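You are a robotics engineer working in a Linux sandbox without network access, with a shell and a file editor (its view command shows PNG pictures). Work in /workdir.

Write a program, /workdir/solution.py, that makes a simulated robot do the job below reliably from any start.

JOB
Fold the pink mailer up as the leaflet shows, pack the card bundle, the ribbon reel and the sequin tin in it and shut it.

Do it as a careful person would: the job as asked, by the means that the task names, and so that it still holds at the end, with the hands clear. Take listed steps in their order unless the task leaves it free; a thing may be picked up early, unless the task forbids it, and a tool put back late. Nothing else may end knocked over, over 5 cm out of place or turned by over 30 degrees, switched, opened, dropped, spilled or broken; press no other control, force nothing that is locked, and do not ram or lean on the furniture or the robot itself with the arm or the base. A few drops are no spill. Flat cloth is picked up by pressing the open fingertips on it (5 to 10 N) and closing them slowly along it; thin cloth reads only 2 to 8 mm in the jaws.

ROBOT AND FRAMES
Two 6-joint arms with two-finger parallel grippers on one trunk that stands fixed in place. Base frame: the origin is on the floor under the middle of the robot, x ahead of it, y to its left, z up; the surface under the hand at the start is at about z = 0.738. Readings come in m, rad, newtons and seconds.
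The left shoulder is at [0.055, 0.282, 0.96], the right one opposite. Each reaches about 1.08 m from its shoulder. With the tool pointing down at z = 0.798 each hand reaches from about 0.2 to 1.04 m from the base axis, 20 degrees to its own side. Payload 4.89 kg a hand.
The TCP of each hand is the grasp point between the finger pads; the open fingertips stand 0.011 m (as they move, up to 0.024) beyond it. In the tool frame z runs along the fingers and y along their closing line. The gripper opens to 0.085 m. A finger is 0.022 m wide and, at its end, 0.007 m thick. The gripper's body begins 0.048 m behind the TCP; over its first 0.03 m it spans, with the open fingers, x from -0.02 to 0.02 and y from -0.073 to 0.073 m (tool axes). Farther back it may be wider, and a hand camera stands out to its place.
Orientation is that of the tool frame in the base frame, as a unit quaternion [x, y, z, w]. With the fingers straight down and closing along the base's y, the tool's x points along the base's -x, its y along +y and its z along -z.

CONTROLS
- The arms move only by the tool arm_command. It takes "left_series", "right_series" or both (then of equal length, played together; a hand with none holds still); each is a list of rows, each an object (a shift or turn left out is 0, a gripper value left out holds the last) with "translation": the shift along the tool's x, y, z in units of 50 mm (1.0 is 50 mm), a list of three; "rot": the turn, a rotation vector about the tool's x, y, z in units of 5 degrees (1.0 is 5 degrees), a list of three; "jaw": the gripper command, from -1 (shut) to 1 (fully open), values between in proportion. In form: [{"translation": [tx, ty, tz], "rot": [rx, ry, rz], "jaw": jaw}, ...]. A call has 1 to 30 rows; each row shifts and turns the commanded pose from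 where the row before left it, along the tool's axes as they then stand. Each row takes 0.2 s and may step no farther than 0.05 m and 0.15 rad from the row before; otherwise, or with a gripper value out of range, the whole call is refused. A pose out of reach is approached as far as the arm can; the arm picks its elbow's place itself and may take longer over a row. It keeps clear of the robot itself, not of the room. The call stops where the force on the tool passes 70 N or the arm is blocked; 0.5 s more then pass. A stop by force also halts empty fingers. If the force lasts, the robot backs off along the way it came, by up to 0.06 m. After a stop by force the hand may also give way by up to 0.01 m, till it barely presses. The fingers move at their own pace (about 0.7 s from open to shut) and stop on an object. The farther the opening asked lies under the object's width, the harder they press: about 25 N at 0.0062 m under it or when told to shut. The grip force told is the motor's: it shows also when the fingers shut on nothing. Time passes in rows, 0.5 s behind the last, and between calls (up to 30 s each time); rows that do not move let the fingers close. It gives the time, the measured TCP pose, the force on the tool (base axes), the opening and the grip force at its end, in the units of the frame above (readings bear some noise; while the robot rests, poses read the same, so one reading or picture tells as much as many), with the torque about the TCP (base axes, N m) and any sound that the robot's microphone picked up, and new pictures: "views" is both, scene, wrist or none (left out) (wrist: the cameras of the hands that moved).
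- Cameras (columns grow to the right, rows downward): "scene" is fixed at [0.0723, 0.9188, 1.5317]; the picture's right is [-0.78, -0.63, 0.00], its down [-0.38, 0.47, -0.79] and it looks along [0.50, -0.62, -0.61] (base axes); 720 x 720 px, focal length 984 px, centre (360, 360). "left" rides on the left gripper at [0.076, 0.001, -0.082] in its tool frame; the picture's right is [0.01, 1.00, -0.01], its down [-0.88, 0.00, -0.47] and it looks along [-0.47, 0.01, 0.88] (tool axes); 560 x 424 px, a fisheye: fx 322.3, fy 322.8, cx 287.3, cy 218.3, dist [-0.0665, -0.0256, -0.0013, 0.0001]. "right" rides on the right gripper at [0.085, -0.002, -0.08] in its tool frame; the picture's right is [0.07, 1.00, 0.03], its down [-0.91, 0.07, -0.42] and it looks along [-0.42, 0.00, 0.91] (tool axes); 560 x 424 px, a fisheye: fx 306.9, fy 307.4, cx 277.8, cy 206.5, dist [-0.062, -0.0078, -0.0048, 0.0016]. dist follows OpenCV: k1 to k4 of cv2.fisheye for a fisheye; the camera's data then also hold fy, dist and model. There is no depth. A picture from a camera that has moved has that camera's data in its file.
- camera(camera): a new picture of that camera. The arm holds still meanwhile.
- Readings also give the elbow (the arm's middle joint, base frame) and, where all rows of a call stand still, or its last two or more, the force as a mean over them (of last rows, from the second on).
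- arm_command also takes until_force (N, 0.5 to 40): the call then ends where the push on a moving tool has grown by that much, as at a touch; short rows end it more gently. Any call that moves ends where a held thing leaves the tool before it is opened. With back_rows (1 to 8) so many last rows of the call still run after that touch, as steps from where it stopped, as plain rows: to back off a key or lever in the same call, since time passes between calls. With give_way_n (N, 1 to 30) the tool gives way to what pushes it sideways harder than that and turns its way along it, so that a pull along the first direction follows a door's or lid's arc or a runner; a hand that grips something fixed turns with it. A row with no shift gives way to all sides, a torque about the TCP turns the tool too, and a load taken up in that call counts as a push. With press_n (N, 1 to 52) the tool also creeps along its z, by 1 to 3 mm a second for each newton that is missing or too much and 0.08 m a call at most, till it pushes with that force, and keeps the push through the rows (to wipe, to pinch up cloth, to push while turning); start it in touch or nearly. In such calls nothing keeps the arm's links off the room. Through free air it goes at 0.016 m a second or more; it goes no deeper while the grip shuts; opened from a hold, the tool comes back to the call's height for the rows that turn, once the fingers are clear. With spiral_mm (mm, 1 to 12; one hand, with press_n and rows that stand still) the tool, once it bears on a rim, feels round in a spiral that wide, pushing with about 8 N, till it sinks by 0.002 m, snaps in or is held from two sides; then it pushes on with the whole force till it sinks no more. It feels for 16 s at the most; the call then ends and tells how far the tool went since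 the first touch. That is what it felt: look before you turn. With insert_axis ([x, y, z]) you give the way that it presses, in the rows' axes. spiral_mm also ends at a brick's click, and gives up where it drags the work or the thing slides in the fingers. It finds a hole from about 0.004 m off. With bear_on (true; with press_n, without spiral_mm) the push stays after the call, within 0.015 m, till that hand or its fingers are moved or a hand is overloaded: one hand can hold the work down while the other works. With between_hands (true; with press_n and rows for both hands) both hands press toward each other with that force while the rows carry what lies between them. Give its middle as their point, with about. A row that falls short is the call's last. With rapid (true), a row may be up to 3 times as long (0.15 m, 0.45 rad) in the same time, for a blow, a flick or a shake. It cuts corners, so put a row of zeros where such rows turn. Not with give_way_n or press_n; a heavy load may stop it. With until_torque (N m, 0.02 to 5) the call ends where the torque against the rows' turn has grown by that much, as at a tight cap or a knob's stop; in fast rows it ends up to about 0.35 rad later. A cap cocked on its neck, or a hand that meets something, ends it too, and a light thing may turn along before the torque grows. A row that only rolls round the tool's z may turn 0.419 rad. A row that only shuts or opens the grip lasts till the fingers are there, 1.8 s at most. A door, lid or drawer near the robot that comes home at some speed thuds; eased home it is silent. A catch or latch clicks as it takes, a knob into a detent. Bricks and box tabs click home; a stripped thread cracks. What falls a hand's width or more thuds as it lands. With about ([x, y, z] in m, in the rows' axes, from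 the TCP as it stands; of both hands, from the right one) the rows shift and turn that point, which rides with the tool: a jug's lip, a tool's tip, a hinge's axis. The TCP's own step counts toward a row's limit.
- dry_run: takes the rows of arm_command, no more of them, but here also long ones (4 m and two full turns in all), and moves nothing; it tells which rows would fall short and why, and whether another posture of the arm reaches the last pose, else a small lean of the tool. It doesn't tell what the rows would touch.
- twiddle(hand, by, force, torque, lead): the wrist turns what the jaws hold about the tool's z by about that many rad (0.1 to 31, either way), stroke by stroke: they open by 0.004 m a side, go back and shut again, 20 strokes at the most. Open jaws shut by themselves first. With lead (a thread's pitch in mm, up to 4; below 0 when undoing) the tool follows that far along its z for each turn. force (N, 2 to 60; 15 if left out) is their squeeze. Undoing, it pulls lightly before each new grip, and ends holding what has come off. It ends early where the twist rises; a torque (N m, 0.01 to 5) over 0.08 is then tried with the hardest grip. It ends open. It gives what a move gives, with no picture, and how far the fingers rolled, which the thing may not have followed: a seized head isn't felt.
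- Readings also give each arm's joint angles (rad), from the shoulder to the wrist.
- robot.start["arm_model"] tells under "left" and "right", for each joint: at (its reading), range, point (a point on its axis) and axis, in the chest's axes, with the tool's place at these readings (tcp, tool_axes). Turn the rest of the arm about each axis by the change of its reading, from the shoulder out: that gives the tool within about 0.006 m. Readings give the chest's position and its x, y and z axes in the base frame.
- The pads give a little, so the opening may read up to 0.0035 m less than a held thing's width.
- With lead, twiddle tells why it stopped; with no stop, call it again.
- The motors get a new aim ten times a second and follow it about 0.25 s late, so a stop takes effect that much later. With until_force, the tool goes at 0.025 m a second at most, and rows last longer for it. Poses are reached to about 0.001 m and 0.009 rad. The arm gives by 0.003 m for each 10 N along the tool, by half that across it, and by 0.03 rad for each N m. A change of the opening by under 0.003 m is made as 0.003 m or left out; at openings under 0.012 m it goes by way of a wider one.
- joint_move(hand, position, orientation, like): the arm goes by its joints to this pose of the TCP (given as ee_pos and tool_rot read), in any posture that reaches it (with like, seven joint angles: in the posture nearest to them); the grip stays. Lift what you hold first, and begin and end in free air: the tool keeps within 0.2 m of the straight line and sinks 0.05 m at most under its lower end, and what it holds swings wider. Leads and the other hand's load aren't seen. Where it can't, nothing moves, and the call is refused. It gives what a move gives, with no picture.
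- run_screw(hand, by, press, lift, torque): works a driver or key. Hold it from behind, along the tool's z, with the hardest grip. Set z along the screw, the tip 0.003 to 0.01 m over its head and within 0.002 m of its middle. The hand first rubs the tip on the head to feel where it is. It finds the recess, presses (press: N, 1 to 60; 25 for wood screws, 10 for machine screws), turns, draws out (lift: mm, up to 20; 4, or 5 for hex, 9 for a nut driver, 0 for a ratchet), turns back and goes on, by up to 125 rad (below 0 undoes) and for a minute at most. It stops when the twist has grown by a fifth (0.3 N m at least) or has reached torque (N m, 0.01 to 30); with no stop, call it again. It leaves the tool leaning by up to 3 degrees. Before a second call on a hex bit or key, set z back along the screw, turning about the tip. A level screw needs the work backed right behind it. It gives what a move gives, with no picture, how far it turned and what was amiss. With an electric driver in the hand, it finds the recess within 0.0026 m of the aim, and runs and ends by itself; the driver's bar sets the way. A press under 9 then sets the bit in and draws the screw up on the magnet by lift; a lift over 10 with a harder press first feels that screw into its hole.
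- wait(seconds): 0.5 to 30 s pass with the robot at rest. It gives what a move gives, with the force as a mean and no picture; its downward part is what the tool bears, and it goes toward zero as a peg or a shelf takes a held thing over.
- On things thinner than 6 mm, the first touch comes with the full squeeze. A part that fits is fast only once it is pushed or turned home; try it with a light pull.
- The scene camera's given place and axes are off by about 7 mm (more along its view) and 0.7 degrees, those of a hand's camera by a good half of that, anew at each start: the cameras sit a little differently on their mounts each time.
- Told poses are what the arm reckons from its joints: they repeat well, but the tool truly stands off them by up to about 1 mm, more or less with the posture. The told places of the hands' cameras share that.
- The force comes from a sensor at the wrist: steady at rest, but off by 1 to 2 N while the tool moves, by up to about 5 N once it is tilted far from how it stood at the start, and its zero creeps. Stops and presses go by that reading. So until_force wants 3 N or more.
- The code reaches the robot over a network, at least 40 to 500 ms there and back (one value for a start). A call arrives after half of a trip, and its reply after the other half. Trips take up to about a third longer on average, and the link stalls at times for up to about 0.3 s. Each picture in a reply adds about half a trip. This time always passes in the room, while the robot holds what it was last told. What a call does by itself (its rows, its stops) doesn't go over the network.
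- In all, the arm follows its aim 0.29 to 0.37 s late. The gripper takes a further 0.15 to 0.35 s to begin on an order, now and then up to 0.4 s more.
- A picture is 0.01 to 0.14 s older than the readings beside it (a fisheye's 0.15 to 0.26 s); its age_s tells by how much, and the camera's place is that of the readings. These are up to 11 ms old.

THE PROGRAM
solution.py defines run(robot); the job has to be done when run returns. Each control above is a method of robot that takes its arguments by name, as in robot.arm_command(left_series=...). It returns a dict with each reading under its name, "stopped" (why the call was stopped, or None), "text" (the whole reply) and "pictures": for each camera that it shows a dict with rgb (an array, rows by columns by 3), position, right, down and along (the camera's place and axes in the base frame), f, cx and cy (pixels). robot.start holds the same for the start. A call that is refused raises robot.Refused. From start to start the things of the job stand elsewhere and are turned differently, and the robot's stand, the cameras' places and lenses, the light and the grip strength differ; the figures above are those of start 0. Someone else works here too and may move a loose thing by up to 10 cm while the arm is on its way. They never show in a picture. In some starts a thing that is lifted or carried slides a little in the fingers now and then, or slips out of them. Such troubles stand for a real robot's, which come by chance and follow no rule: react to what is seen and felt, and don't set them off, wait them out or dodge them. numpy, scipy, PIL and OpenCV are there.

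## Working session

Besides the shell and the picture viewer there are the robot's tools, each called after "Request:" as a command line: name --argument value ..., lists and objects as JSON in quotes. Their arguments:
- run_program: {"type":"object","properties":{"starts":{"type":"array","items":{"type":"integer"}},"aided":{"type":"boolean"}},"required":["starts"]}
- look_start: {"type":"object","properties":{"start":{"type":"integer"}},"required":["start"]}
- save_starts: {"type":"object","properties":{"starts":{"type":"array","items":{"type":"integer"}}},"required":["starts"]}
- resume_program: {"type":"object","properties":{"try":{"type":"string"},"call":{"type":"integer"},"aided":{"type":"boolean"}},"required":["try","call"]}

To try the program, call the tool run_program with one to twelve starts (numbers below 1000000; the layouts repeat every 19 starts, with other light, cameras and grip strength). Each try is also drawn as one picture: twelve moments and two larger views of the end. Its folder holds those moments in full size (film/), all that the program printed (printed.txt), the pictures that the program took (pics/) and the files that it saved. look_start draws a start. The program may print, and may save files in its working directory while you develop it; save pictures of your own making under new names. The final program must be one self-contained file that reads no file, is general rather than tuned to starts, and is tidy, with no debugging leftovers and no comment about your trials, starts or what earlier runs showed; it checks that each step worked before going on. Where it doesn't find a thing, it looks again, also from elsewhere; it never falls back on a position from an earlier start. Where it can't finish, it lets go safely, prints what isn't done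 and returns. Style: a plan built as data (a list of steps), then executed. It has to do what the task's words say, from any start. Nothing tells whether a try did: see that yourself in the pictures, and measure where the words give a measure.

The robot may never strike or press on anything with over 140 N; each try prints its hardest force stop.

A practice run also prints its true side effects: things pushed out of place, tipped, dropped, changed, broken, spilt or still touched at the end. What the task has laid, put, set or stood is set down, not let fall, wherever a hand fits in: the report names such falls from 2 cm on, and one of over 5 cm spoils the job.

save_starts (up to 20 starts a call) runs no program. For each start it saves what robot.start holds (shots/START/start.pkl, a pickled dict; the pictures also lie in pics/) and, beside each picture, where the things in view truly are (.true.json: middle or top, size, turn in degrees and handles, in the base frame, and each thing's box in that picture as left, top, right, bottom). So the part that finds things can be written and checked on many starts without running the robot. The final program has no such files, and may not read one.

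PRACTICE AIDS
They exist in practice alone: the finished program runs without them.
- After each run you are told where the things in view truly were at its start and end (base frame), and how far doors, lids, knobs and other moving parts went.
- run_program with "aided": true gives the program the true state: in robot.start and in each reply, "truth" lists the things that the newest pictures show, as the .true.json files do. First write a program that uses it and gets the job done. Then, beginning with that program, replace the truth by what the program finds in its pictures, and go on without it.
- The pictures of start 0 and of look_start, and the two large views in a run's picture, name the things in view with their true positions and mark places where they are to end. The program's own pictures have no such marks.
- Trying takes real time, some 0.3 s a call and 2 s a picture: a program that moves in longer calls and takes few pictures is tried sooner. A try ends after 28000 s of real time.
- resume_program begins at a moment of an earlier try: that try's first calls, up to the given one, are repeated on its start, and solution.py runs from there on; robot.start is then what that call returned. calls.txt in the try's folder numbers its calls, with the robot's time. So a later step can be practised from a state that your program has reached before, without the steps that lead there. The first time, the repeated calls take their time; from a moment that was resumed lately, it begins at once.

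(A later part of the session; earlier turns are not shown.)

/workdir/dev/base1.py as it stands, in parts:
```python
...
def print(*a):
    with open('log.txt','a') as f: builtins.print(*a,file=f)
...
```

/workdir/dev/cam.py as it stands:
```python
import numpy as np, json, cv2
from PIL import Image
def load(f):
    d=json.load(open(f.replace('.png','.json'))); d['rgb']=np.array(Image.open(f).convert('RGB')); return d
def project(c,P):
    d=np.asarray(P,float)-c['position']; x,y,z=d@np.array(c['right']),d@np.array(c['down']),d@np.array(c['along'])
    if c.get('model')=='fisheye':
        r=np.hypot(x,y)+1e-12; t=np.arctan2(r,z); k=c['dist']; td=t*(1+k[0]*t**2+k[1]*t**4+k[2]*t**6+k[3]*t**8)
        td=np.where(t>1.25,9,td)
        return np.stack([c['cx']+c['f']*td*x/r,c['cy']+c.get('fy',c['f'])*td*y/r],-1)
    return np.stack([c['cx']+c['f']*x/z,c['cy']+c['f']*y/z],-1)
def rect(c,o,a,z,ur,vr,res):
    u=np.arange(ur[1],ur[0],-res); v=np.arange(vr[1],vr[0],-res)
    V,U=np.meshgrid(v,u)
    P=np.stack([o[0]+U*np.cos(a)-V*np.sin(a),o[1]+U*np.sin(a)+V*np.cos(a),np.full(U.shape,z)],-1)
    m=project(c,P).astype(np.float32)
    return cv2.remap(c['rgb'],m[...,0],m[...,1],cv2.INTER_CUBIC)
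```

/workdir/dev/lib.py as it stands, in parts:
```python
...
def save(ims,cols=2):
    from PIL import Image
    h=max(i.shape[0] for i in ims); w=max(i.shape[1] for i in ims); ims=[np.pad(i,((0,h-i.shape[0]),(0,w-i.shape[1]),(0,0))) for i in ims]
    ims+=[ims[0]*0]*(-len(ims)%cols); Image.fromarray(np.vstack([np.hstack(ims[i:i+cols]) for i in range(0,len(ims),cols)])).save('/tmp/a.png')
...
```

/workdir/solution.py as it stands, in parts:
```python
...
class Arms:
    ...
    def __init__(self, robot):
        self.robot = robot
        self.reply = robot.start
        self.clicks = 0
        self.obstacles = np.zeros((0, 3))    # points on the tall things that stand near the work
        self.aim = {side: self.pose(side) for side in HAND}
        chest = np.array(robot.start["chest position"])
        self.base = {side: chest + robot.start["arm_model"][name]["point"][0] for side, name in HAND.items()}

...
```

```bash
cd /workdir && grep -n "def pack" -A130 solution.py | head -260
```

```text
1580:def pack(job, name):
1581-    """Packs a gift. One that is gone from the table while something new shows in the mailer has fallen in."""
1582-    if name in job.packed:
1583-        return
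1584-    now = contents(job.mailer, job.views())
1585-    added = changed_area(job.before.setdefault(name, now), now) > 0.0005
1586-    if find_gifts(job, job.views(), [name], CLEAR_LIKENESS if added else FAINT_LIKENESS):
1587-        fetch_gift(job, name)
1588-    elif added:
1589-        print(f"The {name} has fallen into the mailer and is left as it lies.")
1590-        job.gifts[name].top = job.mailer.world(UP * GIFT_HEIGHT)
1591-        job.packed.add(name)
1592-        job.jumbled = True
1593-    else:
1594-        raise Failed(f"the {name} is not to be seen")
1595-
1596-
1597-# ----------------------------------------------------------------- the lid
1598-
1599-def tuck_grips(job, side, angles):
1600-    """The poses of a hand that has the upright lid's tuck flap in its jaws at these angles."""
1601-    mailer = job.mailer
1602-    point = [mailer.tuck_line + mailer.tuck_length - 0.032, side * (mailer.wing_line - 0.037), BOARD / 2]
1603-    slant = mailer.folds[BACK] + mailer.folds.get(LID, 0) - 90
1604-    return job.arms.easiest(side, ([mailer.pose(mailer.folded(TUCK, point, {TUCK: angle}),
1605-                                                turn(-V, slant + angle) @ tool_axes(side * V, side * V, lean))
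1606-                                    for angle in angles] for lean in (20, 35, 50, 65)))
1607-
1608-
1609-def wing_sweep(mailer, side, last):
1610-    """The poses in which a fingertip swings a wing of the upright lid in to this angle."""
1611-    point = [mailer.lid_line + 0.62 * mailer.width, side * (mailer.wing_line + mailer.wing_depth - 0.016), 0]
1612-    poses = []
1613-    for angle in (-30, *np.linspace(0, last, 9)):
1614-        forward, outward = np.interp(angle, (0, 150), (8, 30)), np.interp(angle, (60, 160), (35, 10))
1615-        poses.append(pushing(mailer, ("wing", side), point, angle, turn(-V, forward) @ tool_axes(-U, side * V, outward)))
1616-    return poses
1617-
1618-
1619-def fold_wing(job, side):
1620-    """The other hand steadies the lid by its tuck flap."""
1621-    arms, mailer = job.arms, job.mailer
1622-    sweep, (grip,) = wing_sweep(mailer, side, 165), tuck_grips(job, -side, [0])
1623-    approach(job, {-side: grip.opened(0.05), side: sweep[0]}, 0.055)
1624-    pinch(job, -side, grip, "the tuck flap")
1625-    arms.move({side: sweep[1:]}, step=0.015)
1626-    arms.wait(SETTING_TIME)
1627-    arms.move({side: sweep[-2:3:-1]}, step=0.03)
1628-    arms.set_jaws(-side, 0.04)
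1629-
1630-
1631-def hold_rim(job, side):
1632-    """Sets two fingertips on a side wall, clear of the lid, and leaves them pressing."""
1633-    mailer = job.mailer
1634-    spot = [-0.01, side * (mailer.length / 2 + 0.005), mailer.height + 0.009]
1635-    approach(job, {side: mailer.pose(spot, tool_axes(side * V, side * V, 22), 0.05)})
1636-    job.arms.bear_down(side, 30)
1637-
1638-
1639-def fold_tuck(job):
1640-    arms, side = job.arms, -job.near
1641-    grips = tuck_grips(job, side, np.linspace(job.mailer.folds.get(TUCK, 0), 88, 12))
1642-    hold_rim(job, -side)
1643-    approach(job, {side: grips[0].opened(0.05)}, 0.055)
1644-    pinch(job, side, grips[0], "the tuck flap")
1645-    arms.move({side: grips[1:]})
1646-    arms.wait(SETTING_TIME)
1647-    arms.move({side: grips[:5:-1]})
1648-    arms.set_jaws(side, 0.045)
1649-
1650-
1651-def shut_lid(job):
1652-    """One open finger bends the tuck flap in behind the front wall, and the other one presses the lid down."""
1653-    arms, mailer, side = job.arms, job.mailer, job.near
1654-    radius, flap, inside = mailer.tuck_line - mailer.lid_line, mailer.tuck_length, mailer.width - 0.014
1655-    tuck = np.degrees(np.arccos((inside ** 2 - radius ** 2 - flap ** 2) / (2 * radius * flap)))
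1656-    entry = 90 - heading(radius * U + flap * toward(tuck))
1657-    on_flap, on_lid = U * (mailer.tuck_line + 0.62 * flap), U * (mailer.tuck_line - 0.8 * flap)
1658-    across = mailer.folded(LID, on_lid, {LID: entry}) - mailer.folded(TUCK, on_flap, {LID: entry, TUCK: tuck})
1659-    opening, lean = np.linalg.norm(across), heading(across[::2])
1660-
1661-    def guiding(lid, angle):
1662-        slant = lean + max(0, lid - entry)
1663-        back_of_finger = PAD_THICK * np.interp(lid + angle - slant, (75, 105), (1, 0))
1664-        point = mailer.folded(TUCK, on_flap, {LID: lid, TUCK: angle})
1665-        return mailer.pose(point + turn(-V, slant) @ U * (back_of_finger + opening / 2),
1666-                           tool_axes(side * V, -U, slant), opening)
1667-
1668-    def pressing(lid, slant, width):
1669-        point = mailer.folded(LID, on_lid, {LID: lid})
1670-        return mailer.pose(point - turn(-V, slant) @ U * width / 2, tool_axes(side * V, -U, slant), width)
1671-
1672-    start = np.array([mailer.folds.get(LID, 0), mailer.folds[TUCK] - 3])
1673-    bent = np.array([min(start[0] + 12, entry - 10), 100])
1674-    hold_rim(job, -side)
1675-    if start[0] > 78:
1676-        approach(job, {side: pressing(start[0] - 6, 5, opening + 0.015)}, 0.06)
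1677-    else:
1678-        approach(job, {side: guiding(*(start - (0, 20)))}, 0.04)
1679-        arms.move({side: [guiding(*way) for way in np.linspace(start, bent, 4)]}, step=0.006)
1680-        arms.move({side: [guiding(*way) for way in np.linspace(bent, (entry - 10, 100), 6)[1:]]}, step=0.01)
1681-        arms.move({side: [guiding(entry + past, tuck) for past in (-6, 0, 8)]}, step=0.004)
1682-        arms.move({side: [pressing(entry + 11, 12, opening), pressing(entry + 19, 5, opening).shifted(mailer.axes @ U * -0.003)]},
1683-                  step=0.004)
1684-        arms.move({side: [pressing(lid, 5, opening + 0.015) for lid in np.linspace(entry + 20, 86, 3)]}, step=0.004)
1685-    arms.feel(side, -UP * 0.04, 10)
1686-    arms.wait(SETTING_TIME)
1687-    arms.move({side: [arms.aim[side].shifted(UP * 0.02)]}, step=0.005)
1688-
1689-
1690-# ------------------------------------------------------ placing the mailer
1691-
1692-ENOUGH = 0.02       # room to spare that is worth sliding the mailer for
1693-ELBOW_ROOM = 0.5    # the arms are cramped with the mailer nearer than this to their bases
1694-TRAY_REACH = 0.095  # the gifts' tray ends within this distance of their middles
1695-
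1696-
1697-def part_way(start, goal, share):
1698-    """The mailer on its way from start to goal. It goes sideways first, and ahead and round later."""
1699-    origin = start.origin + (goal.origin - start.origin) * (share ** 2, 1 - (1 - share) ** 2, 0)
1700-    return replace(start, origin=origin, yaw=start.yaw + wrapped(goal.yaw - start.yaw) * share ** 2)
1701-
1702-
1703-def sliding(job, side, goal):
1704-    """The poses of a hand that goes along just over a side panel while the mailer moves to where goal lies."""
1705-    arms, mailer = job.arms, job.mailer
1706-    if mailer.rolled(side):
1707-        spot = [-0.02, side * mailer.ear_line, mailer.height + 0.012]
1708-    else:
1709-        spot = [-0.01, side * (mailer.length / 2 + 0.045), BOARD + 0.012]
1710-    places = [part_way(mailer, goal, share) for share in np.linspace(0, 1, 13)]
```

```bash
cd /workdir && sed -n 1470,1580p solution.py; ls runs/103_start271/pics | tr '\n' ' ' | head -c 5000; echo; sed -n '150,330p' runs/103_start271/calls.txt | tr '\n' ';'
```

```text
def way_in(job, name, grip):
    """The path from just over a gift, wide of the lid's wings, to over the mailer."""
    mailer, start, goal = job.mailer, grip.shifted(UP * 0.03), way_down(job, name)[0]
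    u, v, low = mailer.local(start.at)
    wide = job.gift_side * (mailer.length / 2 + 0.15)
    corners = [(u, max(v, wide, key=abs), low), (-0.03, wide, mailer.local(goal.at)[2])]
    return [start, Pose(mailer.world(corners[0]), start.axes), Pose(mailer.world(corners[1]), goal.axes), goal]


def way_out(job, name, grip):
    """The path on which an empty hand comes to where its camera has a close view of a gift."""
    return [job.arms.within_reach(job.gift_side, pose.shifted(UP * rise).opened(grip.opening))
            for pose, rise in zip(way_in(job, name, grip)[2::-1], (0.05, 0.08, 0.08))]


def choose_grip(job, name, headings=range(0, 360, 20)):
    """The open pose round a gift that has the most room to spare on the way there and back.

    The hand slants toward its base, or inward of that, only as far as its reach and the obstacles demand,
    and keeps its two fingertips level if it can.
    """
    arms, gift, side, lean = job.arms, job.gifts[name], job.gift_side, berth(job, name)[1]
    others = replace(job, gifts={other: job.gifts[other] for other in job.gifts if other != name})

    def choice(camera_heading, slant, inward):
        level, slant_to = grip_pose(gift, camera_heading, lean), turn(UP, side * inward) @ arms.homeward(side, gift.top)
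        grip = tip_pose(level.at + level.axes[:, 2] * tip_length(gift.width),
                        turn(np.cross(UP, slant_to), slant) @ level.axes, min(OPEN, gift.width + 0.02))
        way = arms.steps({side: way_out(job, name, grip) + [grip] + way_in(job, name, grip)}, 0.1)[side][::2] + [grip]
        balls, radii = arms.swept(side, way)
        spare = (arms.slack(side, way) + 0.01, room(others, side, [grip]), (job.mailer.distances(balls) - radii).min() + 0.005,
                 arms.clearance(side, way) / 2)
        return np.minimum(spare, 0.01).sum() - 2e-5 * (len(way) + inward) - 0.0007 * slant - 0.04 * abs(grip.axes[2, 1]), grip

    if gift.yaw is None:
        slants = range(0, 40 - lean, 7)
    else:
        headings, slants = {round(each + wrapped(gift.yaw - each, 180), 1) % 360 for each in headings}, range(0, 15, 2)
    return max((choice(*way) for way in product(headings, slants, (0, 50))), key=lambda each: each[0])[1]


def sight_gift(job, name):
    """Brings the open hand over a gift and measures the gift from there. Gives the pose for gripping it."""
    arms, side, grip = job.arms, job.gift_side, choose_grip(job, name)
    way = way_out(job, name, grip)
    for look in range(5):
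        arms.travel({side: way}, rest=2, views="wrist")
        (view,), expected = job.views(), job.gifts[name].top
        gift = spot_gifts([name], [view], job.mailer, expected, 0.16, job.gifts[name].upturned).get(name)
        if gift and not gift.upturned:
            gift = fit_gift(gift, view, (0.008, 0.004, 0.002), 0.003)
        if not gift:
            way = [way_out(job, name, grip)[-1].shifted(0.03 * (toward(120 * look) + UP))]
            continue
        job.gifts[name] = gift
        if np.linalg.norm(gift.top - expected) < 0.015:
            return choose_grip(job, name, [tilt_and_heading(grip.axes)[1]])
        grip = choose_grip(job, name)
        way = way_out(job, name, grip)[1:]
    raise Failed(f"the {name} is not where it was seen")


def take_gift(job, name):
    arms, side, grip = job.arms, job.gift_side, sight_gift(job, name)
    gift = job.gifts[name]
    arms.travel({side: [grip.shifted(UP * 0.02)]})
    if not arms.feel(side, -UP * 0.045, 4, step=0.004) or job.mailer.local(arms.tip(side))[2] > 0.019:
        raise Failed(f"the fingers did not get down beside the {name}")
    rise = GRIP_HEIGHT + tip_length(gift.width) - tip_length(grip.opening) - abs(grip.axes[2, 1]) * grip.opening / 4
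    arms.move({side: [arms.aim[side].shifted(UP * rise)]})
    arms.set_jaws(side, 0)
    if abs(arms.opening(side) - gift.width) > 0.007:
        raise Failed(f"the {name} is not in the jaws")
    gift.width = arms.opening(side)


def lower_gift(job, name):
    """Lowers a held gift to the mailer's floor and slides it into its berth, or lays it on one that has fallen there."""
    arms, side = job.arms, job.gift_side
    down, setting = way_down(job, name), setting_pose(job, name)
    arms.move({side: down}, step=0.005, carrying=True, until_force=5)
    if arms.pose(side).at[2] > setting.at[2] + (0.04 if job.jumbled else 0.014):
        raise Failed(f"the {name} did not get down to the mailer's floor")
    slide = np.zeros(3) if job.jumbled else (setting.at - down[-1].at) * (1, 1, 0)
    arms.move({side: [arms.aim[side].shifted(slide + UP * 0.002)]}, step=0.003, carrying=True)


def fetch_gift(job, name):
    """Takes a gift off the table and sets it into the mailer, or else carries it back."""
    arms, mailer, side = job.arms, job.mailer, job.gift_side
    arms.travel({-side: [standby(job, -side)]})
    take_gift(job, name)
    gift, way = job.gifts[name], way_in(job, name, arms.aim[side])
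    try:
        arms.move({side: way}, step=0.03, rest=1, views="both", carrying=True)
        if has_moved(mailer, job.views()):
            raise Failed("the mailer has been moved")
        lower_gift(job, name)
    except Failed:
        if arms.gripping(side):
            passed = np.argmin([np.linalg.norm(pose.at - arms.aim[side].at) for pose in way])
            lifted = arms.aim[side].shifted(UP * max(0, way[passed].at[2] - arms.aim[side].at[2]))
            arms.move({side: [lifted] + way[min(passed, 2)::-1]}, step=0.03, carrying=True)
        raise
    arms.set_jaws(side, gift.width + 0.008)
    gift.top = mailer.world(berth(job, name)[0] + UP * GIFT_HEIGHT)
    job.packed.add(name)
    arms.travel({side: [arms.within_reach(side, pose.shifted(UP * rise)) for pose, rise in ((way[-1], 0.01), (way[-2], 0.05))]})


def pack(job, name):
000_left.json 000_left.png 000_right.json 000_right.png 000_scene.json 000_scene.png 001_left.json 001_left.png 001_right.json 001_right.png 003_left.json 003_left.png 003_right.json 003_right.png 004_left.json 004_left.png 004_right.json 004_right.png 005_left.json 005_left.png 005_right.json 005_right.png 006_left.json 006_left.png 006_right.json 006_right.png 008_left.json 008_left.png 008_right.json 008_right.png 009_left.json 009_left.png 009_right.json 009_right.png 011_left.json 011_left.png 011_right.json 011_right.png 011_scene.json 011_scene.png 012_left.json 012_left.png 012_right.json 012_right.png 012_scene.json 012_scene.png 013_left.json 013_left.png 013_right.json 013_right.png 013_scene.json 013_scene.png 014_right.json 014_right.png 014_scene.json 014_scene.png 019_left.json 019_left.png 019_scene.json 019_scene.png 036_left.json 036_left.png 036_right.json 036_right.png 036_scene.json 036_scene.png 037_left.json 037_left.png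 037_right.json 037_right.png 037_scene.json 037_scene.png 043_left.json 043_left.png 043_right.json 043_right.png 043_scene.json 043_scene.png 044_left.json 044_left.png 044_right.json 044_right.png 044_scene.json 044_scene.png 045_left.json 045_left.png 045_scene.json 045_scene.png 050_right.json 050_right.png 050_scene.json 050_scene.png 060_left.json 060_left.png 060_right.json 060_right.png 060_scene.json 060_scene.png 061_left.json 061_left.png 061_scene.json 061_scene.png 065_right.json 065_right.png 065_scene.json 065_scene.png 074_left.json 074_left.png 074_right.json 074_right.png 074_scene.json 074_scene.png 075_left.json 075_left.png 075_right.json 075_right.png 075_scene.json 075_scene.png 090_left.json 090_left.png 090_right.json 090_right.png 090_scene.json 090_scene.png 091_left.json 091_left.png 091_right.json 091_right.png 091_scene.json 091_scene.png 092_left.json 092_left.png 092_right.json 092_right.png 092_scene.json 092_scene.png 107_left.json 107_left.png 107_right.json 107_right.png 107_scene.json 107_scene.png 108_left.json 108_left.png 108_right.json 108_right.png 108_scene.json 108_scene.png 109_left.json 109_left.png 109_right.json 109_right.png 109_scene.json 109_scene.png 119_left.json 119_left.png 119_right.json 119_right.png 119_scene.json 119_scene.png 120_left.json 120_left.png 120_right.json 120_right.png 120_scene.json 120_scene.png 130_left.json 130_left.png 130_right.json 130_right.png 130_scene.json 130_scene.png 131_left.json 131_left.png 131_scene.json 131_scene.png 162_left.json 162_left.png 162_right.json 162_right.png 162_scene.json 162_scene.png 163_right.json 163_right.png 163_scene.json 163_scene.png 185_left.json 185_left.png 185_right.json 185_right.png 185_scene.json 185_scene.png 186_left.json 186_left.png 186_right.json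 186_right.png 186_scene.json 186_scene.png 191_left.json 191_left.png 191_right.json 191_right.png 191_scene.json 191_scene.png 192_left.json 192_left.png 192_right.json 192_right.png 192_scene.json 192_scene.png 194_right.json 194_right.png 199_right.json 199_right.png 199_scene.json 199_scene.png 202_left.json 202_left.png 202_right.json 202_right.png 202_scene.json 202_scene.png 203_left.json 203_left.png 203_right.json 203_right.png 203_scene.json 203_scene.png 204_left.json 204_left.png 204_right.json 204_right.png 204_scene.json 204_scene.png 205_left.json 205_left.png 205_right.json 205_right.png 205_scene.json 205_scene.png 206_left.json 206_left.png 206_right.json 206_right.png 206_scene.json 206_scene.png 207_left.json 207_left.png 207_right.json 207_right.png 207_scene.json 207_scene.png 208_left.json 208_left.png 208_right.json 208_right.png 208_scene.json 208_scene.png 210_right.json 210_right.png 215_right.json 215_right.png 215_scene.json 215_scene.png 220_left.json 220_left.png 220_right.json 220_right.png 220_scene.json 220_scene.png 222_right.json 222_right.png 223_right.json 223_right.png 228_right.json 228_right.png 228_scene.json 228_scene.png 233_left.json 233_left.png 233_right.json 233_right.png 233_scene.json 233_scene.png 234_left.json 234_left.png 234_right.json 234_right.png 234_scene.json 234_scene.png 241_left.json 241_left.png 241_right.json 241_right.png 241_scene.json 241_scene.png 242_left.json 242_left.png 242_right.json 242_right.png 242_scene.json 242_scene.png 249_left.json 249_left.png 249_right.json 249_right.png 249_scene.json 249_scene.png 250_left.json 250_left.png 250_scene.json 250_scene.png 253_right.json 253_right.png 253_scene.json 253_scene.png 260_left.json 260_left.png 260_right.json 260_right.png 260_scene.json 260_scene.png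 261_left.json 261_left.png 261_right.json 261_right.png 261_scene.json 261_scene.png 262_right.json 262_right.png 262_scene.json 262_scene.png 265_left.json 265_left.png 265_scene.json 265_scene.png 275_left.json 275_left.png 275_right.json 275_right.png 275_scene.json 275_scene.png 
150 508.0 s arm_command;151 509.6 s arm_command;152 511.9 s arm_command;153 514.1 s arm_command;154 515.9 s arm_command;155 517.2 s arm_command;156 518.7 s arm_command;157 521.0 s arm_command;158 523.3 s arm_command;159 524.2 s arm_command;160 525.8 s arm_command;161 530.1 s arm_command;162 536.1 s arm_command;163 541.3 s arm_command;164 543.4 s arm_command;165 545.5 s arm_command;166 548.8 s arm_command;167 552.4 s arm_command;168 556.0 s arm_command;169 562.0 s arm_command;170 568.5 s arm_command;171 570.3 s arm_command;172 572.5 s arm_command;173 573.4 s arm_command;174 575.4 s arm_command;175 579.9 s arm_command;176 581.7 s arm_command;177 583.2 s arm_command;178 588.0 s arm_command;179 597.7 s arm_command;180 603.2 s arm_command;181 609.5 s arm_command;182 615.0 s arm_command;183 629.0 s arm_command;184 636.1 s arm_command;185 640.9 s arm_command;186 647.1 s arm_command;187 648.7 s arm_command;188 651.0 s arm_command;189 651.9 s arm_command;190 654.0 s arm_command;191 659.9 s arm_command;192 665.4 s arm_command;193 666.3 s arm_command;194 667.7 s arm_command;195 670.4 s arm_command;196 674.8 s arm_command;197 678.1 s arm_command;198 687.3 s arm_command;199 693.3 s arm_command;200 694.9 s arm_command;201 697.2 s arm_command;202 698.2 s arm_command;203 700.3 s arm_command;204 705.9 s arm_command;205 711.2 s arm_command;206 712.1 s arm_command;207 713.5 s arm_command;208 717.0 s arm_command;209 721.9 s arm_command;210 726.8 s arm_command;211 730.2 s arm_command;212 732.1 s arm_command;213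 736.4 s arm_command;214 743.0 s wait;215 744.8 s arm_command;216 746.1 s arm_command;217 750.0 s arm_command;218 756.1 s arm_command;219 759.5 s arm_command;220 761.4 s arm_command;221 765.7 s arm_command;222 772.3 s wait;223 774.0 s arm_command;224 775.4 s arm_command;225 779.3 s arm_command;226 783.6 s arm_command;227 788.7 s arm_command;228 790.2 s arm_command;229 793.2 s arm_command;230 796.5 s arm_command;231 798.4 s arm_command;232 803.5 s arm_command;233 810.1 s wait;234 813.1 s arm_command;235 814.6 s arm_command;236 815.8 s arm_command;237 819.5 s arm_command;238 825.0 s arm_command;239 830.1 s arm_command;240 831.7 s arm_command;241 834.5 s arm_command;242 837.2 s arm_command;243 840.9 s arm_command;244 843.6 s arm_command;245 846.5 s arm_command;246 847.9 s arm_command;247 849.8 s arm_command;248 852.5 s arm_command;249 859.1 s wait;250 860.8 s arm_command;251 864.2 s arm_command;
```

```bash
cd /workdir && cat dev/k; cat dev/lib.py | head -80; cat dev/build.py
```

```text
#!/usr/bin/env python3
"""k runglob: the open, packed box and the shut one, for each try"""
import sys; sys.path.insert(0,'/workdir/dev')
from lib import *
ims=[]
for d in sorted(glob.glob('/workdir/runs/'+sys.argv[1]),key=lambda d:int(d.split('start')[1])):
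    both=[f for f in sorted(glob.glob(d+'/pics/*_right.png')) if os.path.exists(f.replace('right','left'))]
    for f in (both[-2],both[-1]):
        im=cam.load(f)['rgb'][60:280,150:370]; im=cv2.resize(im,None,fx=1.1,fy=1.1,interpolation=cv2.INTER_CUBIC)
        cv2.putText(im,d.split('start')[1],(4,20),0,.7,(255,255,0),2); ims.append(im)
save(ims,6)
import os; os.environ["OPENBLAS_NUM_THREADS"]="1"
import sys,glob,json,types,pickle,numpy as np,cv2
sys.path.insert(0,'/workdir/dev')
import cam
S=types.ModuleType('S'); sys.modules['S']=S
exec(compile(''.join(open(f).read() for f in sorted(glob.glob('/workdir/src/*.py'))),'src','exec'),S.__dict__)
def truth(n):
    T={}
    for c in ['scene','left','right']:
        for t in json.load(open(f'/workdir/shots/{n}/pics/000_{c}.true.json'))['things']: T[t['name'].replace('pink mailer','').strip()]=t
    return T
def true_mailer(n):
    T={}
    for k in (n%19,n%19+19,n): T.update(truth(k))
    m=T['']; a=m['yaw']+90
    for p,q in (('right wall top','left wall top'),('right outer wall','left outer wall')):
        if p in T and q in T: a=S.heading(np.subtract(T[q]['pivot'],T[p]['pivot']))-90; break
    H=2*np.linalg.norm(np.subtract(T['back wall']['centre'],T['back wall']['pivot']))
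    Hs=[np.linalg.norm(np.subtract(T[sd+' wall top']['pivot'],T[sd+' outer wall']['pivot']))+0.0005 for sd in ('left','right') if sd+' wall top' in T and sd+' outer wall' in T]
    return S.Mailer(np.array(m['centre'])-[0,0,.0013],a,m['size'][0],m['size'][1],np.mean(Hs) if Hs else H)
def views(files,mounts=None):
    mounts=mounts if mounts is not None else {}
    return [S.View(cam.load(f),mounts.setdefault(f[:-4].split('_')[-1],mounts.get(f[:-4].split('_')[-1]) or S.Camera(cam.load(os.path.dirname(f)+'/000_'+f.split('_')[-1])))) for f in files],mounts
def top(v,m,ur,vr,res,z=0.0025):
    Vv,Uu=np.meshgrid(np.arange(vr[1],vr[0],-res),np.arange(ur[1],ur[0],-res))
    p=v.pixels(m.world(np.stack([Uu,Vv,Uu*0+z],-1))).astype(np.float32)
    return cv2.remap(v.picture['rgb'],p[...,0],p[...,1],cv2.INTER_CUBIC)
def draw(v,m,k=2):
    im=cv2.resize(v.picture['rgb'],None,fx=k,fy=k,interpolation=cv2.INTER_CUBIC)
    for p in S.PANELS:
        o=m.world(m.folded(p,m.outline(p))); o=np.concatenate([np.linspace(a,b,8) for a,b in zip(o,np.roll(o,-1,0))])
        cv2.polylines(im,[(((v.pixels(o)+.5)*k-.5)*8).astype(np.int32)],True,(0,0,255),1,cv2.LINE_AA,3)
    for q in S.match_edges(m,v,.004)[1]: cv2.circle(im,tuple(int(x) for x in (q+.5)*k),1,(0,255,0),-1)
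    return im
def save(ims,cols=2):
    from PIL import Image
    h=max(i.shape[0] for i in ims); w=max(i.shape[1] for i in ims); ims=[np.pad(i,((0,h-i.shape[0]),(0,w-i.shape[1]),(0,0))) for i in ims]
    ims+=[ims[0]*0]*(-len(ims)%cols); Image.fromarray(np.vstack([np.hstack(ims[i:i+cols]) for i in range(0,len(ims),cols)])).save('/tmp/a.png')
def diff(f,m): return f"d={np.round(m.local(f.origin)*1000,1)} yaw={f.yaw-m.yaw:.2f} LWH={np.round(1000*np.array([f.length-m.length,f.width-m.width,f.height-m.height]),1)}"
import base64,os
def seen(run):
    """[(record, true mailer with folds, files)] for each reply with pictures"""
    d=glob.glob(f'/workdir/runs/{run}')[0]; out=[]; ids=sorted({f.split('_')[0] for f in os.listdir(d+'/pics')},key=int)
    names={S.FRONT:'front wall',S.BACK:'back wall',S.LID:'lid',S.TUCK:'tuck flap',**{(k,sd):h+' '+n for sd,h in S.HAND.items() for k,n in (('front ear','front ear'),('back ear','back ear'),('outer','outer wall'),('rim','wall top'),('inner','inner wall'),('wing','lid wing'))}}
    for i,l in enumerate(open(d+'/seen.txt')):
        r=pickle.loads(base64.b64decode(l)); T=r['T']; n=int(d.split('start')[1])%19; m=true_mailer(n); t=T['']; a=t['yaw']+90
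        if 'right outer wall' in T and 'left outer wall' in T:
            b=S.heading(np.subtract(T['left outer wall']['pivot'],T['right outer wall']['pivot']))-90
            if abs(S.wrapped(b-a))<1: a+=S.wrapped(b-a)/2
        m.length,m.width=t['size'][:2]
        m.origin=np.array(t['centre'])-[0,0,.0013]; m.yaw=a; m.folds={p:T[k]['now'] for p,k in names.items() if k in T}
        out.append((r,m,sorted(glob.glob(f'{d}/pics/{ids[i+1]}_*.png'))))
    return out
if os.path.exists('/tmp/a.png'): os.remove('/tmp/a.png')
np.set_printoptions(suppress=True,linewidth=200)
def pmap(f,xs):
    return multiprocessing.Pool(2).map(f,xs,1)
def errs(f,m): return [*(m.local(f.origin)*1000),S.wrapped(f.yaw-m.yaw),*(1000*np.array([f.length-m.length,f.width-m.width,f.height-m.height]))]
def surveyed(run):
    R=seen(run); vs,cams=views(sorted(glob.glob(f'/workdir/runs/{run}/pics/000_*.png')))
    f=S.search(S.Mailer(np.array([.6,0,.738]),0,.196,.121,.07),vs)
    vs=vs[:2]+views([x for r in R[:3] for x in r[2][:2]]+R[3][2],cams)[0]
    f,agree=S.fit_mailer(f,vs,(.025,.012,.005,.003),survey=True)
    return f,agree,vs,cams,R
def giftset():
    D=pickle.load(open('/workdir/dev/giftset.pkl','rb'))
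    for d in D:
        d['m']=S.Mailer(**d['m'])
        for k,v in d['cams'].items(): c=S.Camera.__new__(S.Camera); vars(c).update(v); d['cams'][k]=c
    return D
def state(run,n=None):
    fs=sorted(glob.glob(f'/workdir/runs/{run}/state_*.txt'),key=lambda f:int(f.split('_')[-1][:-4]))
    ns={'Mailer':S.Mailer,'Gift':S.Gift,'Camera':S.Camera}; h=open('/workdir/dev/hooks.py').read(); exec(h[h.index('def thaw'):],ns)
    return ns['thaw'](pickle.loads(base64.b64decode(open(f'/workdir/runs/{run}/state_{n}.txt' if n else fs[0]).read())))
def model(r): return S.Mailer(**r['model'][2])
#!/usr/bin/env python3
"""build.py final | build.py 'steps' [run call]"""
import sys,glob,os
os.chdir('/workdir')
src=''.join(open(f).read() for f in sorted(glob.glob('src/*.py')))
if sys.argv[1]!='final':
    state,n0=None,0
    if len(sys.argv)>2:
        n0=int(sys.argv[3]); state=open(glob.glob(f'runs/{sys.argv[2]}*/**/state_{n0}.txt',recursive=True)[0]).read()
    src+=f"\nATTEMPTS={os.environ.get('N','ATTEMPTS')}"+open('dev/hooks.py').read()+(open('dev/extra.py').read() if os.path.exists('dev/extra.py') else '')+f"\ndef run(robot):\n    return dev_run(robot,[{sys.argv[1]}],{state!r},{n0})\n"
compile(src,'solution.py','exec'); open('solution.py','w').write(src)
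```

```bash
cd /workdir && cat > /tmp/c.py <<'E'
import sys; sys.path.insert(0,'/workdir/dev')
from lib import *
d='/workdir/runs/103_start271/pics/'
ims=[]
for n in ('194','199','202','203','204','208'):
    p=cam.load(d+n+'_right.png'); print(n,np.round(p['position'],4),np.round(p['along'],2))
    im=p['rgb'].copy(); cv2.putText(im,n,(4,20),0,.7,(255,255,0),2); ims.append(im)
save(ims,3)
E
python3 /tmp/c.py; grep -n "def way_down" -A14 solution.py; grep -n "def setting_pose" -A10 solution.py;  grep -n "def berth" -A16 solution.py; grep -n "GRIP_HEIGHT =\|GIFT_HEIGHT =" solution.py
```

```text
194 [ 0.6181 -0.1412  0.9308] [ 0.51  0.55 -0.66]
199 [0.5856 0.2281 0.9199] [ 0.77  0.05 -0.64]
202 [ 0.7321 -0.0105  1.0875] [-0.15  0.79 -0.59]
203 [ 0.6254 -0.2009  1.2049] [ 0.3   0.03 -0.95]
204 [ 0.4549 -0.1613  1.2045] [ 0.3   0.03 -0.95]
208 [ 0.6434 -0.2016  1.2054] [ 0.3   0.03 -0.95]
1461:def way_down(job, name):
1462-    """The path from over the mailer down to its floor, a little in front of a gift's berth."""
1463-    mailer, setting = job.mailer, setting_pose(job, name)
1464-    play = min(0.008, (mailer.width - 0.006 - job.gifts[REEL].width - job.gifts[TIN].width) / 2)
1465-    centring = play + 0.4 * berth(job, name)[0][0]
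1466-    return [setting.shifted(mailer.axes @ (-short, 0, height))
1467-            for short, height in ((centring, mailer.height + 0.02), (play, 0.035), (play, -0.012))]
1468-
1469-
1470-def way_in(job, name, grip):
1471-    """The path from just over a gift, wide of the lid's wings, to over the mailer."""
1472-    mailer, start, goal = job.mailer, grip.shifted(UP * 0.03), way_down(job, name)[0]
1473-    u, v, low = mailer.local(start.at)
1474-    wide = job.gift_side * (mailer.length / 2 + 0.15)
1475-    corners = [(u, max(v, wide, key=abs), low), (-0.03, wide, mailer.local(goal.at)[2])]
1452:def setting_pose(job, name):
1453-    """The pose in which a hand has just set a gift down in its berth."""
1454-    (spot, lean), gift = berth(job, name), job.gifts[name]
1455-    level = grip_pose(replace(gift, top=spot + UP * GIFT_HEIGHT), 180, lean)
1456-    side = np.sign(spot[1])
1457-    edge, tilt = spot - side * V * gift.width / 2, turn(U, side * TILT)
1458-    return Pose(job.mailer.world(edge + tilt @ (level.at - edge)), job.mailer.axes @ tilt @ level.axes)
1459-
1460-
1461-def way_down(job, name):
1462-    """The path from over the mailer down to its floor, a little in front of a gift's berth."""
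1431:def berth(job, name):
1432-    """Where a gift goes in the mailer's frame, and how far the hand leans to the front there.
1433-
1434-    The bundle takes one half of the floor, and the reel and the tin share the other one.
1435-    All keep clear of where the lid's wings and its tuck flap come down.
1436-    """
1437-    mailer, side = job.mailer, job.gift_side
1438-    bundle, reel, tin = (job.gifts[each].width / 2 for each in (BUNDLE, REEL, TIN))
1439-    at_reel = np.array([mailer.width / 2 - 0.003 - reel, -side * min(reel + 0.024, mailer.length / 2 - 0.028 - reel), BOARD])
1440-    return {BUNDLE: (np.array([0.006, side * (bundle + 0.008), BOARD]), 20),
1441-            REEL: (at_reel, 24),
1442-            TIN: (np.array([at_reel[0] - reel - 0.001 - tin, -side * (tin + 0.013), BOARD]), 2)}[name]
1443-
1444-
1445-def grip_pose(gift, camera_heading, lean):
1446-    """The pose of a hand that has a lying gift in its jaws."""
1447-    way = toward(camera_heading)
493:GIFT_HEIGHT = 0.017
1427:GRIP_HEIGHT = 0.004     # of the fingertips over the underside of a gift
```

View /tmp/a.png

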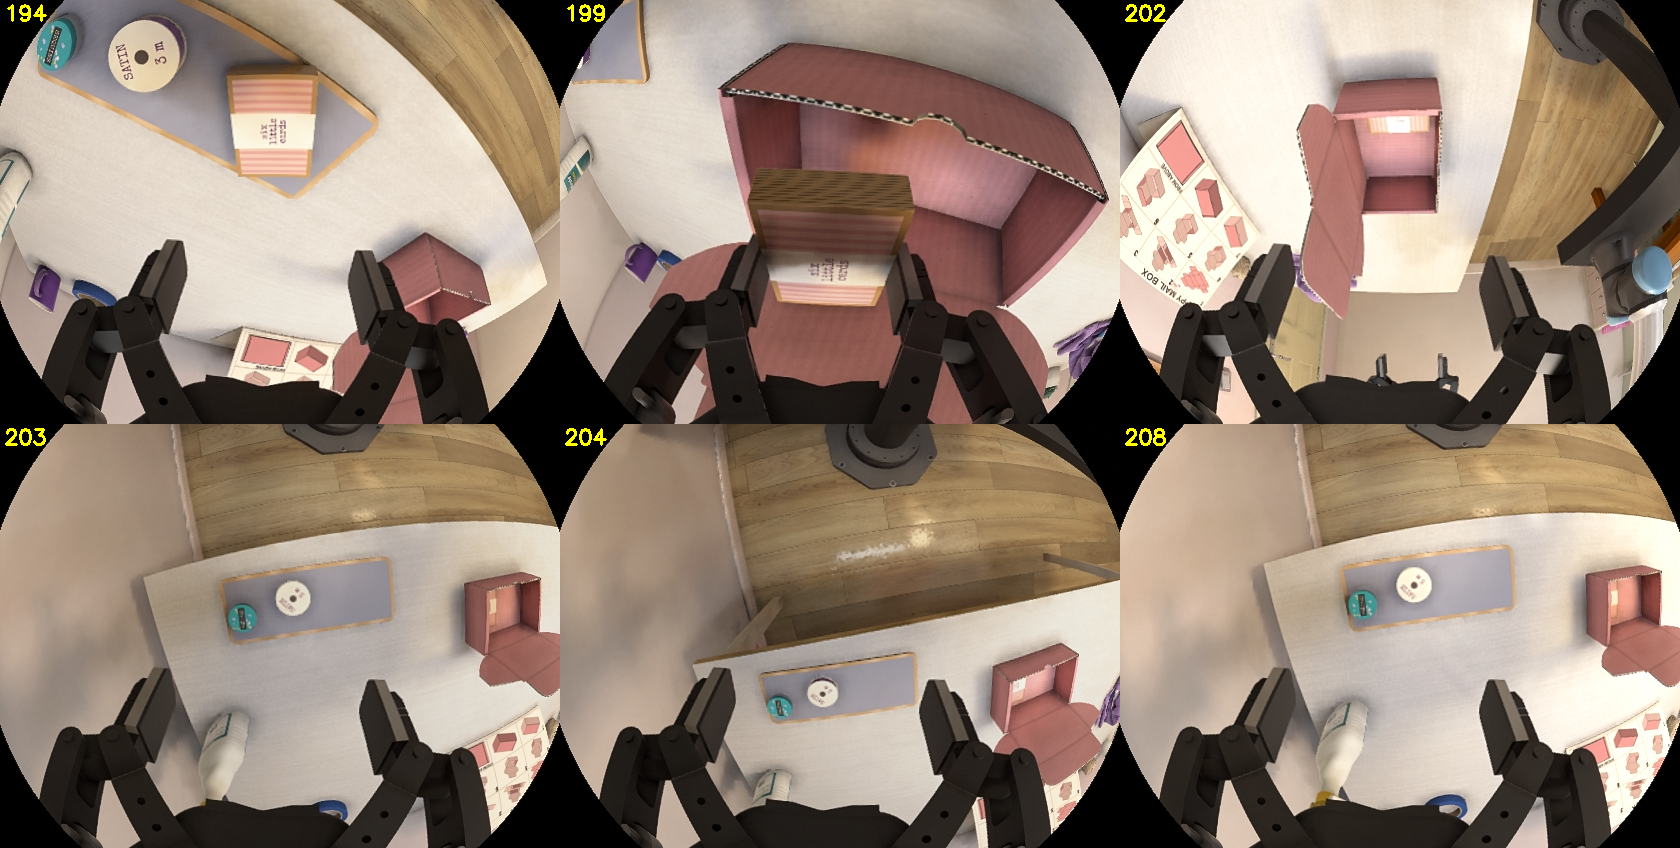

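```bash
cd /workdir && cat > /tmp/c.py <<'E'
import sys; sys.path.insert(0,'/workdir/dev')
from lib import *
ims=[]
for d in sorted(glob.glob('/workdir/runs/103_*')):
    both=[f for f in sorted(glob.glob(d+'/pics/*_right.png')) if os.path.exists(f.replace('right','left'))]
    im=cam.load(both[-7])['rgb'][60:280,150:370]; im=cv2.resize(im,None,fx=1.6,fy=1.6,interpolation=cv2.INTER_CUBIC)
    cv2.putText(im,d.split('start')[1],(4,20),0,.7,(255,255,0),2); ims.append(im)
save(ims,4)
E
python3 /tmp/c.py; for d in runs/103_*; do echo $d: $(cat $d/printed.txt | tr '\n' '|'); cmp $d/solution.py solution.py; done; grep -n "open(\|truth\|pickle\|imwrite\|\.save(" solution.py; sed -n '1,25p' solution.py; tail -95 solution.py
```

```text
runs/103_start269: The mailer is folded, packed and shut.|
runs/103_start270: Could not raise the front wall: stopped in row 8 (left hand): the force on the tool passed its limit at 70 N (the readings are from after the stop); the commanded pose is now the measured one|The mailer is folded, packed and shut.|
runs/103_start271: Could not raise the front wall: the front panel stands at only 0 degrees|Could not pack the card bundle: stopped in row 5 (right hand): the held thing left the tool; the commanded pose is now the measured one|The card bundle has fallen into the mailer and is left as it lies.|The mailer is folded, packed and shut.|
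runs/103_start272: The mailer is folded, packed and shut.|
runs/103_start273: The mailer is folded, packed and shut.|
runs/103_start274: The mailer is folded, packed and shut.|
runs/103_start275: The mailer is folded, packed and shut.|
runs/103_start276: The mailer is folded, packed and shut.|
runs/103_start277: The mailer is folded, packed and shut.|
runs/103_start278: The mailer is folded, packed and shut.|
runs/103_start279: The mailer is folded, packed and shut.|
runs/103_start280: The mailer is folded, packed and shut.|
"""Folds a roll-end mailer from its flat blank, packs three gifts in it and shuts it."""
import re
from contextlib import suppress
from dataclasses import dataclass, field, replace
from itertools import product
from typing import Callable, NamedTuple, Optional

import cv2
import numpy as np
from scipy import ndimage, signal
from scipy.optimize import least_squares
from scipy.spatial.distance import cdist
from scipy.spatial.transform import Rotation

# Lengths are in metres, forces in newtons and angles in degrees.
# The mailer's frame lies on the table under the middle of its floor: U points
# from the front wall to the back wall and V to the left. A side is +1 (left) or -1.
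U, V, UP = np.eye(3)
LEFT, RIGHT = 1, -1
HAND = {LEFT: "left", RIGHT: "right"}

OPEN = 0.085            # widest opening of the jaws
PAD_HALF = 0.011        # half the width of a finger
PAD_THICK = 0.007       # thickness of a fingertip
HEEL = 0.032            # how far a finger's linkage stands out behind its pad
    return min(room(replace(job, gifts={}), side, [pose.shifted(UP * 0.04) for pose in poses[side]]) for side in HAND)


def place_blank(job):
    """The flat blank is wide, so it is hardly shifted."""
    shifts = np.outer((0, 0.02, 0.04, 0.06), V * np.sign(from_gifts(job)[1]))
    seek_room(job, lambda placed: share_back_wall(placed)[2], shifts, np.linspace(np.clip(job.mailer.yaw, -5, 45), 0, 4))


def place_for_walls(job):
    """With its lid off the table the mailer can move back. It hardly moves toward the table's near edge."""
    shifts = [U * ahead + V * np.sign(from_gifts(job)[1]) * aside
              for ahead, aside in product(np.arange(-0.04, 0.21, 0.02), np.arange(0, 0.15, 0.02))]
    seek_room(job, room_for_walls, shifts, [*np.linspace(np.clip(job.mailer.yaw, 0, 30), 3, 3), 15])


def place_for_lid(job):
    """The mailer is small now, and the table surely goes on toward the gifts."""
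    shifts = np.outer(np.arange(0, 0.11, 0.02), -from_gifts(job))
    seek_room(job, room_to_finish, shifts, np.linspace(np.clip(job.mailer.yaw, -8, 12), 0, 3))


# ---------------------------------------------------------------- the plan

class Step(NamedTuple):
    what: str
    act: Callable
    args: tuple = ()
    folds: dict = {}    # {panel: (the angle at which it should rest afterward, the least that will do)}


def ears(side):
    return {(kind, side): (88, 70) for kind in ("back ear", "front ear")}


PLAN = [
    Step("find and measure the blank and the gifts", survey),
    Step("lay the blank where its back wall is in reach", place_blank),
    Step("raise the back wall", raise_back_wall, (), {BACK: (75, 55)}),
    Step("slide the mailer to where its other walls are in reach", place_for_walls),
    Step("raise the front wall", raise_front_wall, (), {FRONT: (72, 55)}),
    Step("fold the left ears in", fold_ears, (LEFT,), ears(LEFT)),
    Step("fold the right ears in", fold_ears, (RIGHT,), ears(RIGHT)),
    Step("raise the left side wall", raise_side_wall, (LEFT,), {("outer", LEFT): (52, 38)}),
    Step("raise the right side wall", raise_side_wall, (RIGHT,), {("outer", RIGHT): (52, 38)}),
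    Step("roll the right side wall over", roll_side_wall, (RIGHT,), {("outer", RIGHT): (90, 70)}),
    Step("roll the left side wall over", roll_side_wall, (LEFT,), {("outer", LEFT): (90, 70)}),
    Step("slide the mailer to where its lid is in reach", place_for_lid),
    Step("pack the card bundle", pack, (BUNDLE,)),
    Step("pack the ribbon reel", pack, (REEL,)),
    Step("pack the sequin tin", pack, (TIN,)),
    Step("fold the lid's left wing", fold_wing, (LEFT,), {("wing", LEFT): (95, 85)}),
    Step("fold the lid's right wing", fold_wing, (RIGHT,), {("wing", RIGHT): (95, 85)}),
    Step("fold the tuck flap", fold_tuck, (), {TUCK: (50, 33)}),
    Step("shut the lid", shut_lid, (), {LID: (91, 88), TUCK: (90, 60)}),
]
ATTEMPTS = 6


def attempt(job, step):
    """Does a step once, and looks at what came of it. A mailer that cannot be made out is not touched."""
    if job.lost and step.act is not survey:
        review(job, list(step.folds))
    try:
        step.act(job, *step.args)
        job.mailer.folds.update({panel: usual for panel, (usual, _) in step.folds.items()})
    except Failed:
        let_go(job)
        raise
    finally:
        if job.mailer:
            review(job, list(step.folds))
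    for panel, (_, least) in step.folds.items():
        if job.mailer.folds[panel] < least:
            raise Failed(f"the {panel[0]} panel stands at only {job.mailer.folds[panel]:.0f} degrees")


def carry_out(job, step):
    """Gives whether a step got done."""
    for _ in range(ATTEMPTS):
        try:
            attempt(job, step)
            return True
        except Failed as trouble:
            print(f"Could not {step.what}: {trouble}")
    return False


def run(robot):
    job = Job(Arms(robot), {name: Camera(picture) for name, picture in robot.start["pictures"].items()})
    for number, step in enumerate(PLAN):
        if not carry_out(job, step):
            print("Not done: " + "; ".join(step.what for step in PLAN[number:]) + ".")
            return
    print("The mailer is folded, packed and shut.")
```

View /tmp/a.png

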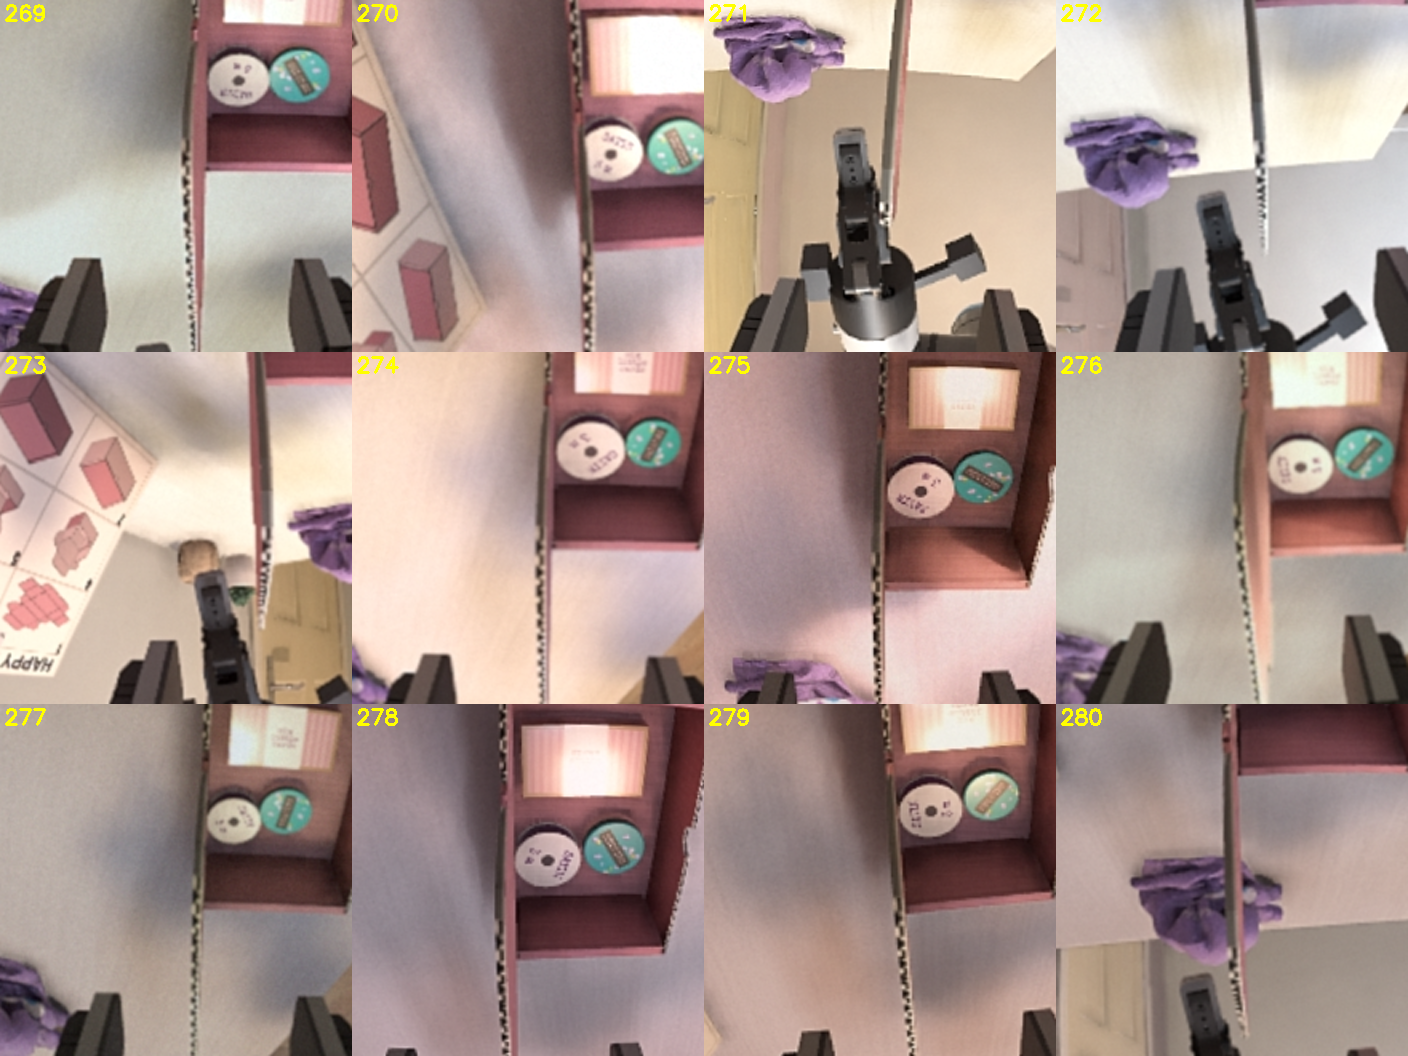

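```bash
cd /workdir && cat > /tmp/c.py <<'E'
import sys; sys.path.insert(0,'/workdir/dev')
from lib import *
ims=[]
for k in (-8,-6):
  for n in (271,272,273,280):
    d=f'/workdir/runs/103_start{n}'
    both=[f for f in sorted(glob.glob(d+'/pics/*_right.png')) if os.path.exists(f.replace('right','left'))]
    im=cam.load(both[k])['rgb'][40:260,170:390]; im=cv2.resize(im,None,fx=1.6,fy=1.6,interpolation=cv2.INTER_CUBIC)
    cv2.putText(im,str(n),(4,20),0,.7,(255,255,0),2); ims.append(im)
save(ims,4)
E
python3 /tmp/c.py
```

```text
(no output)
```

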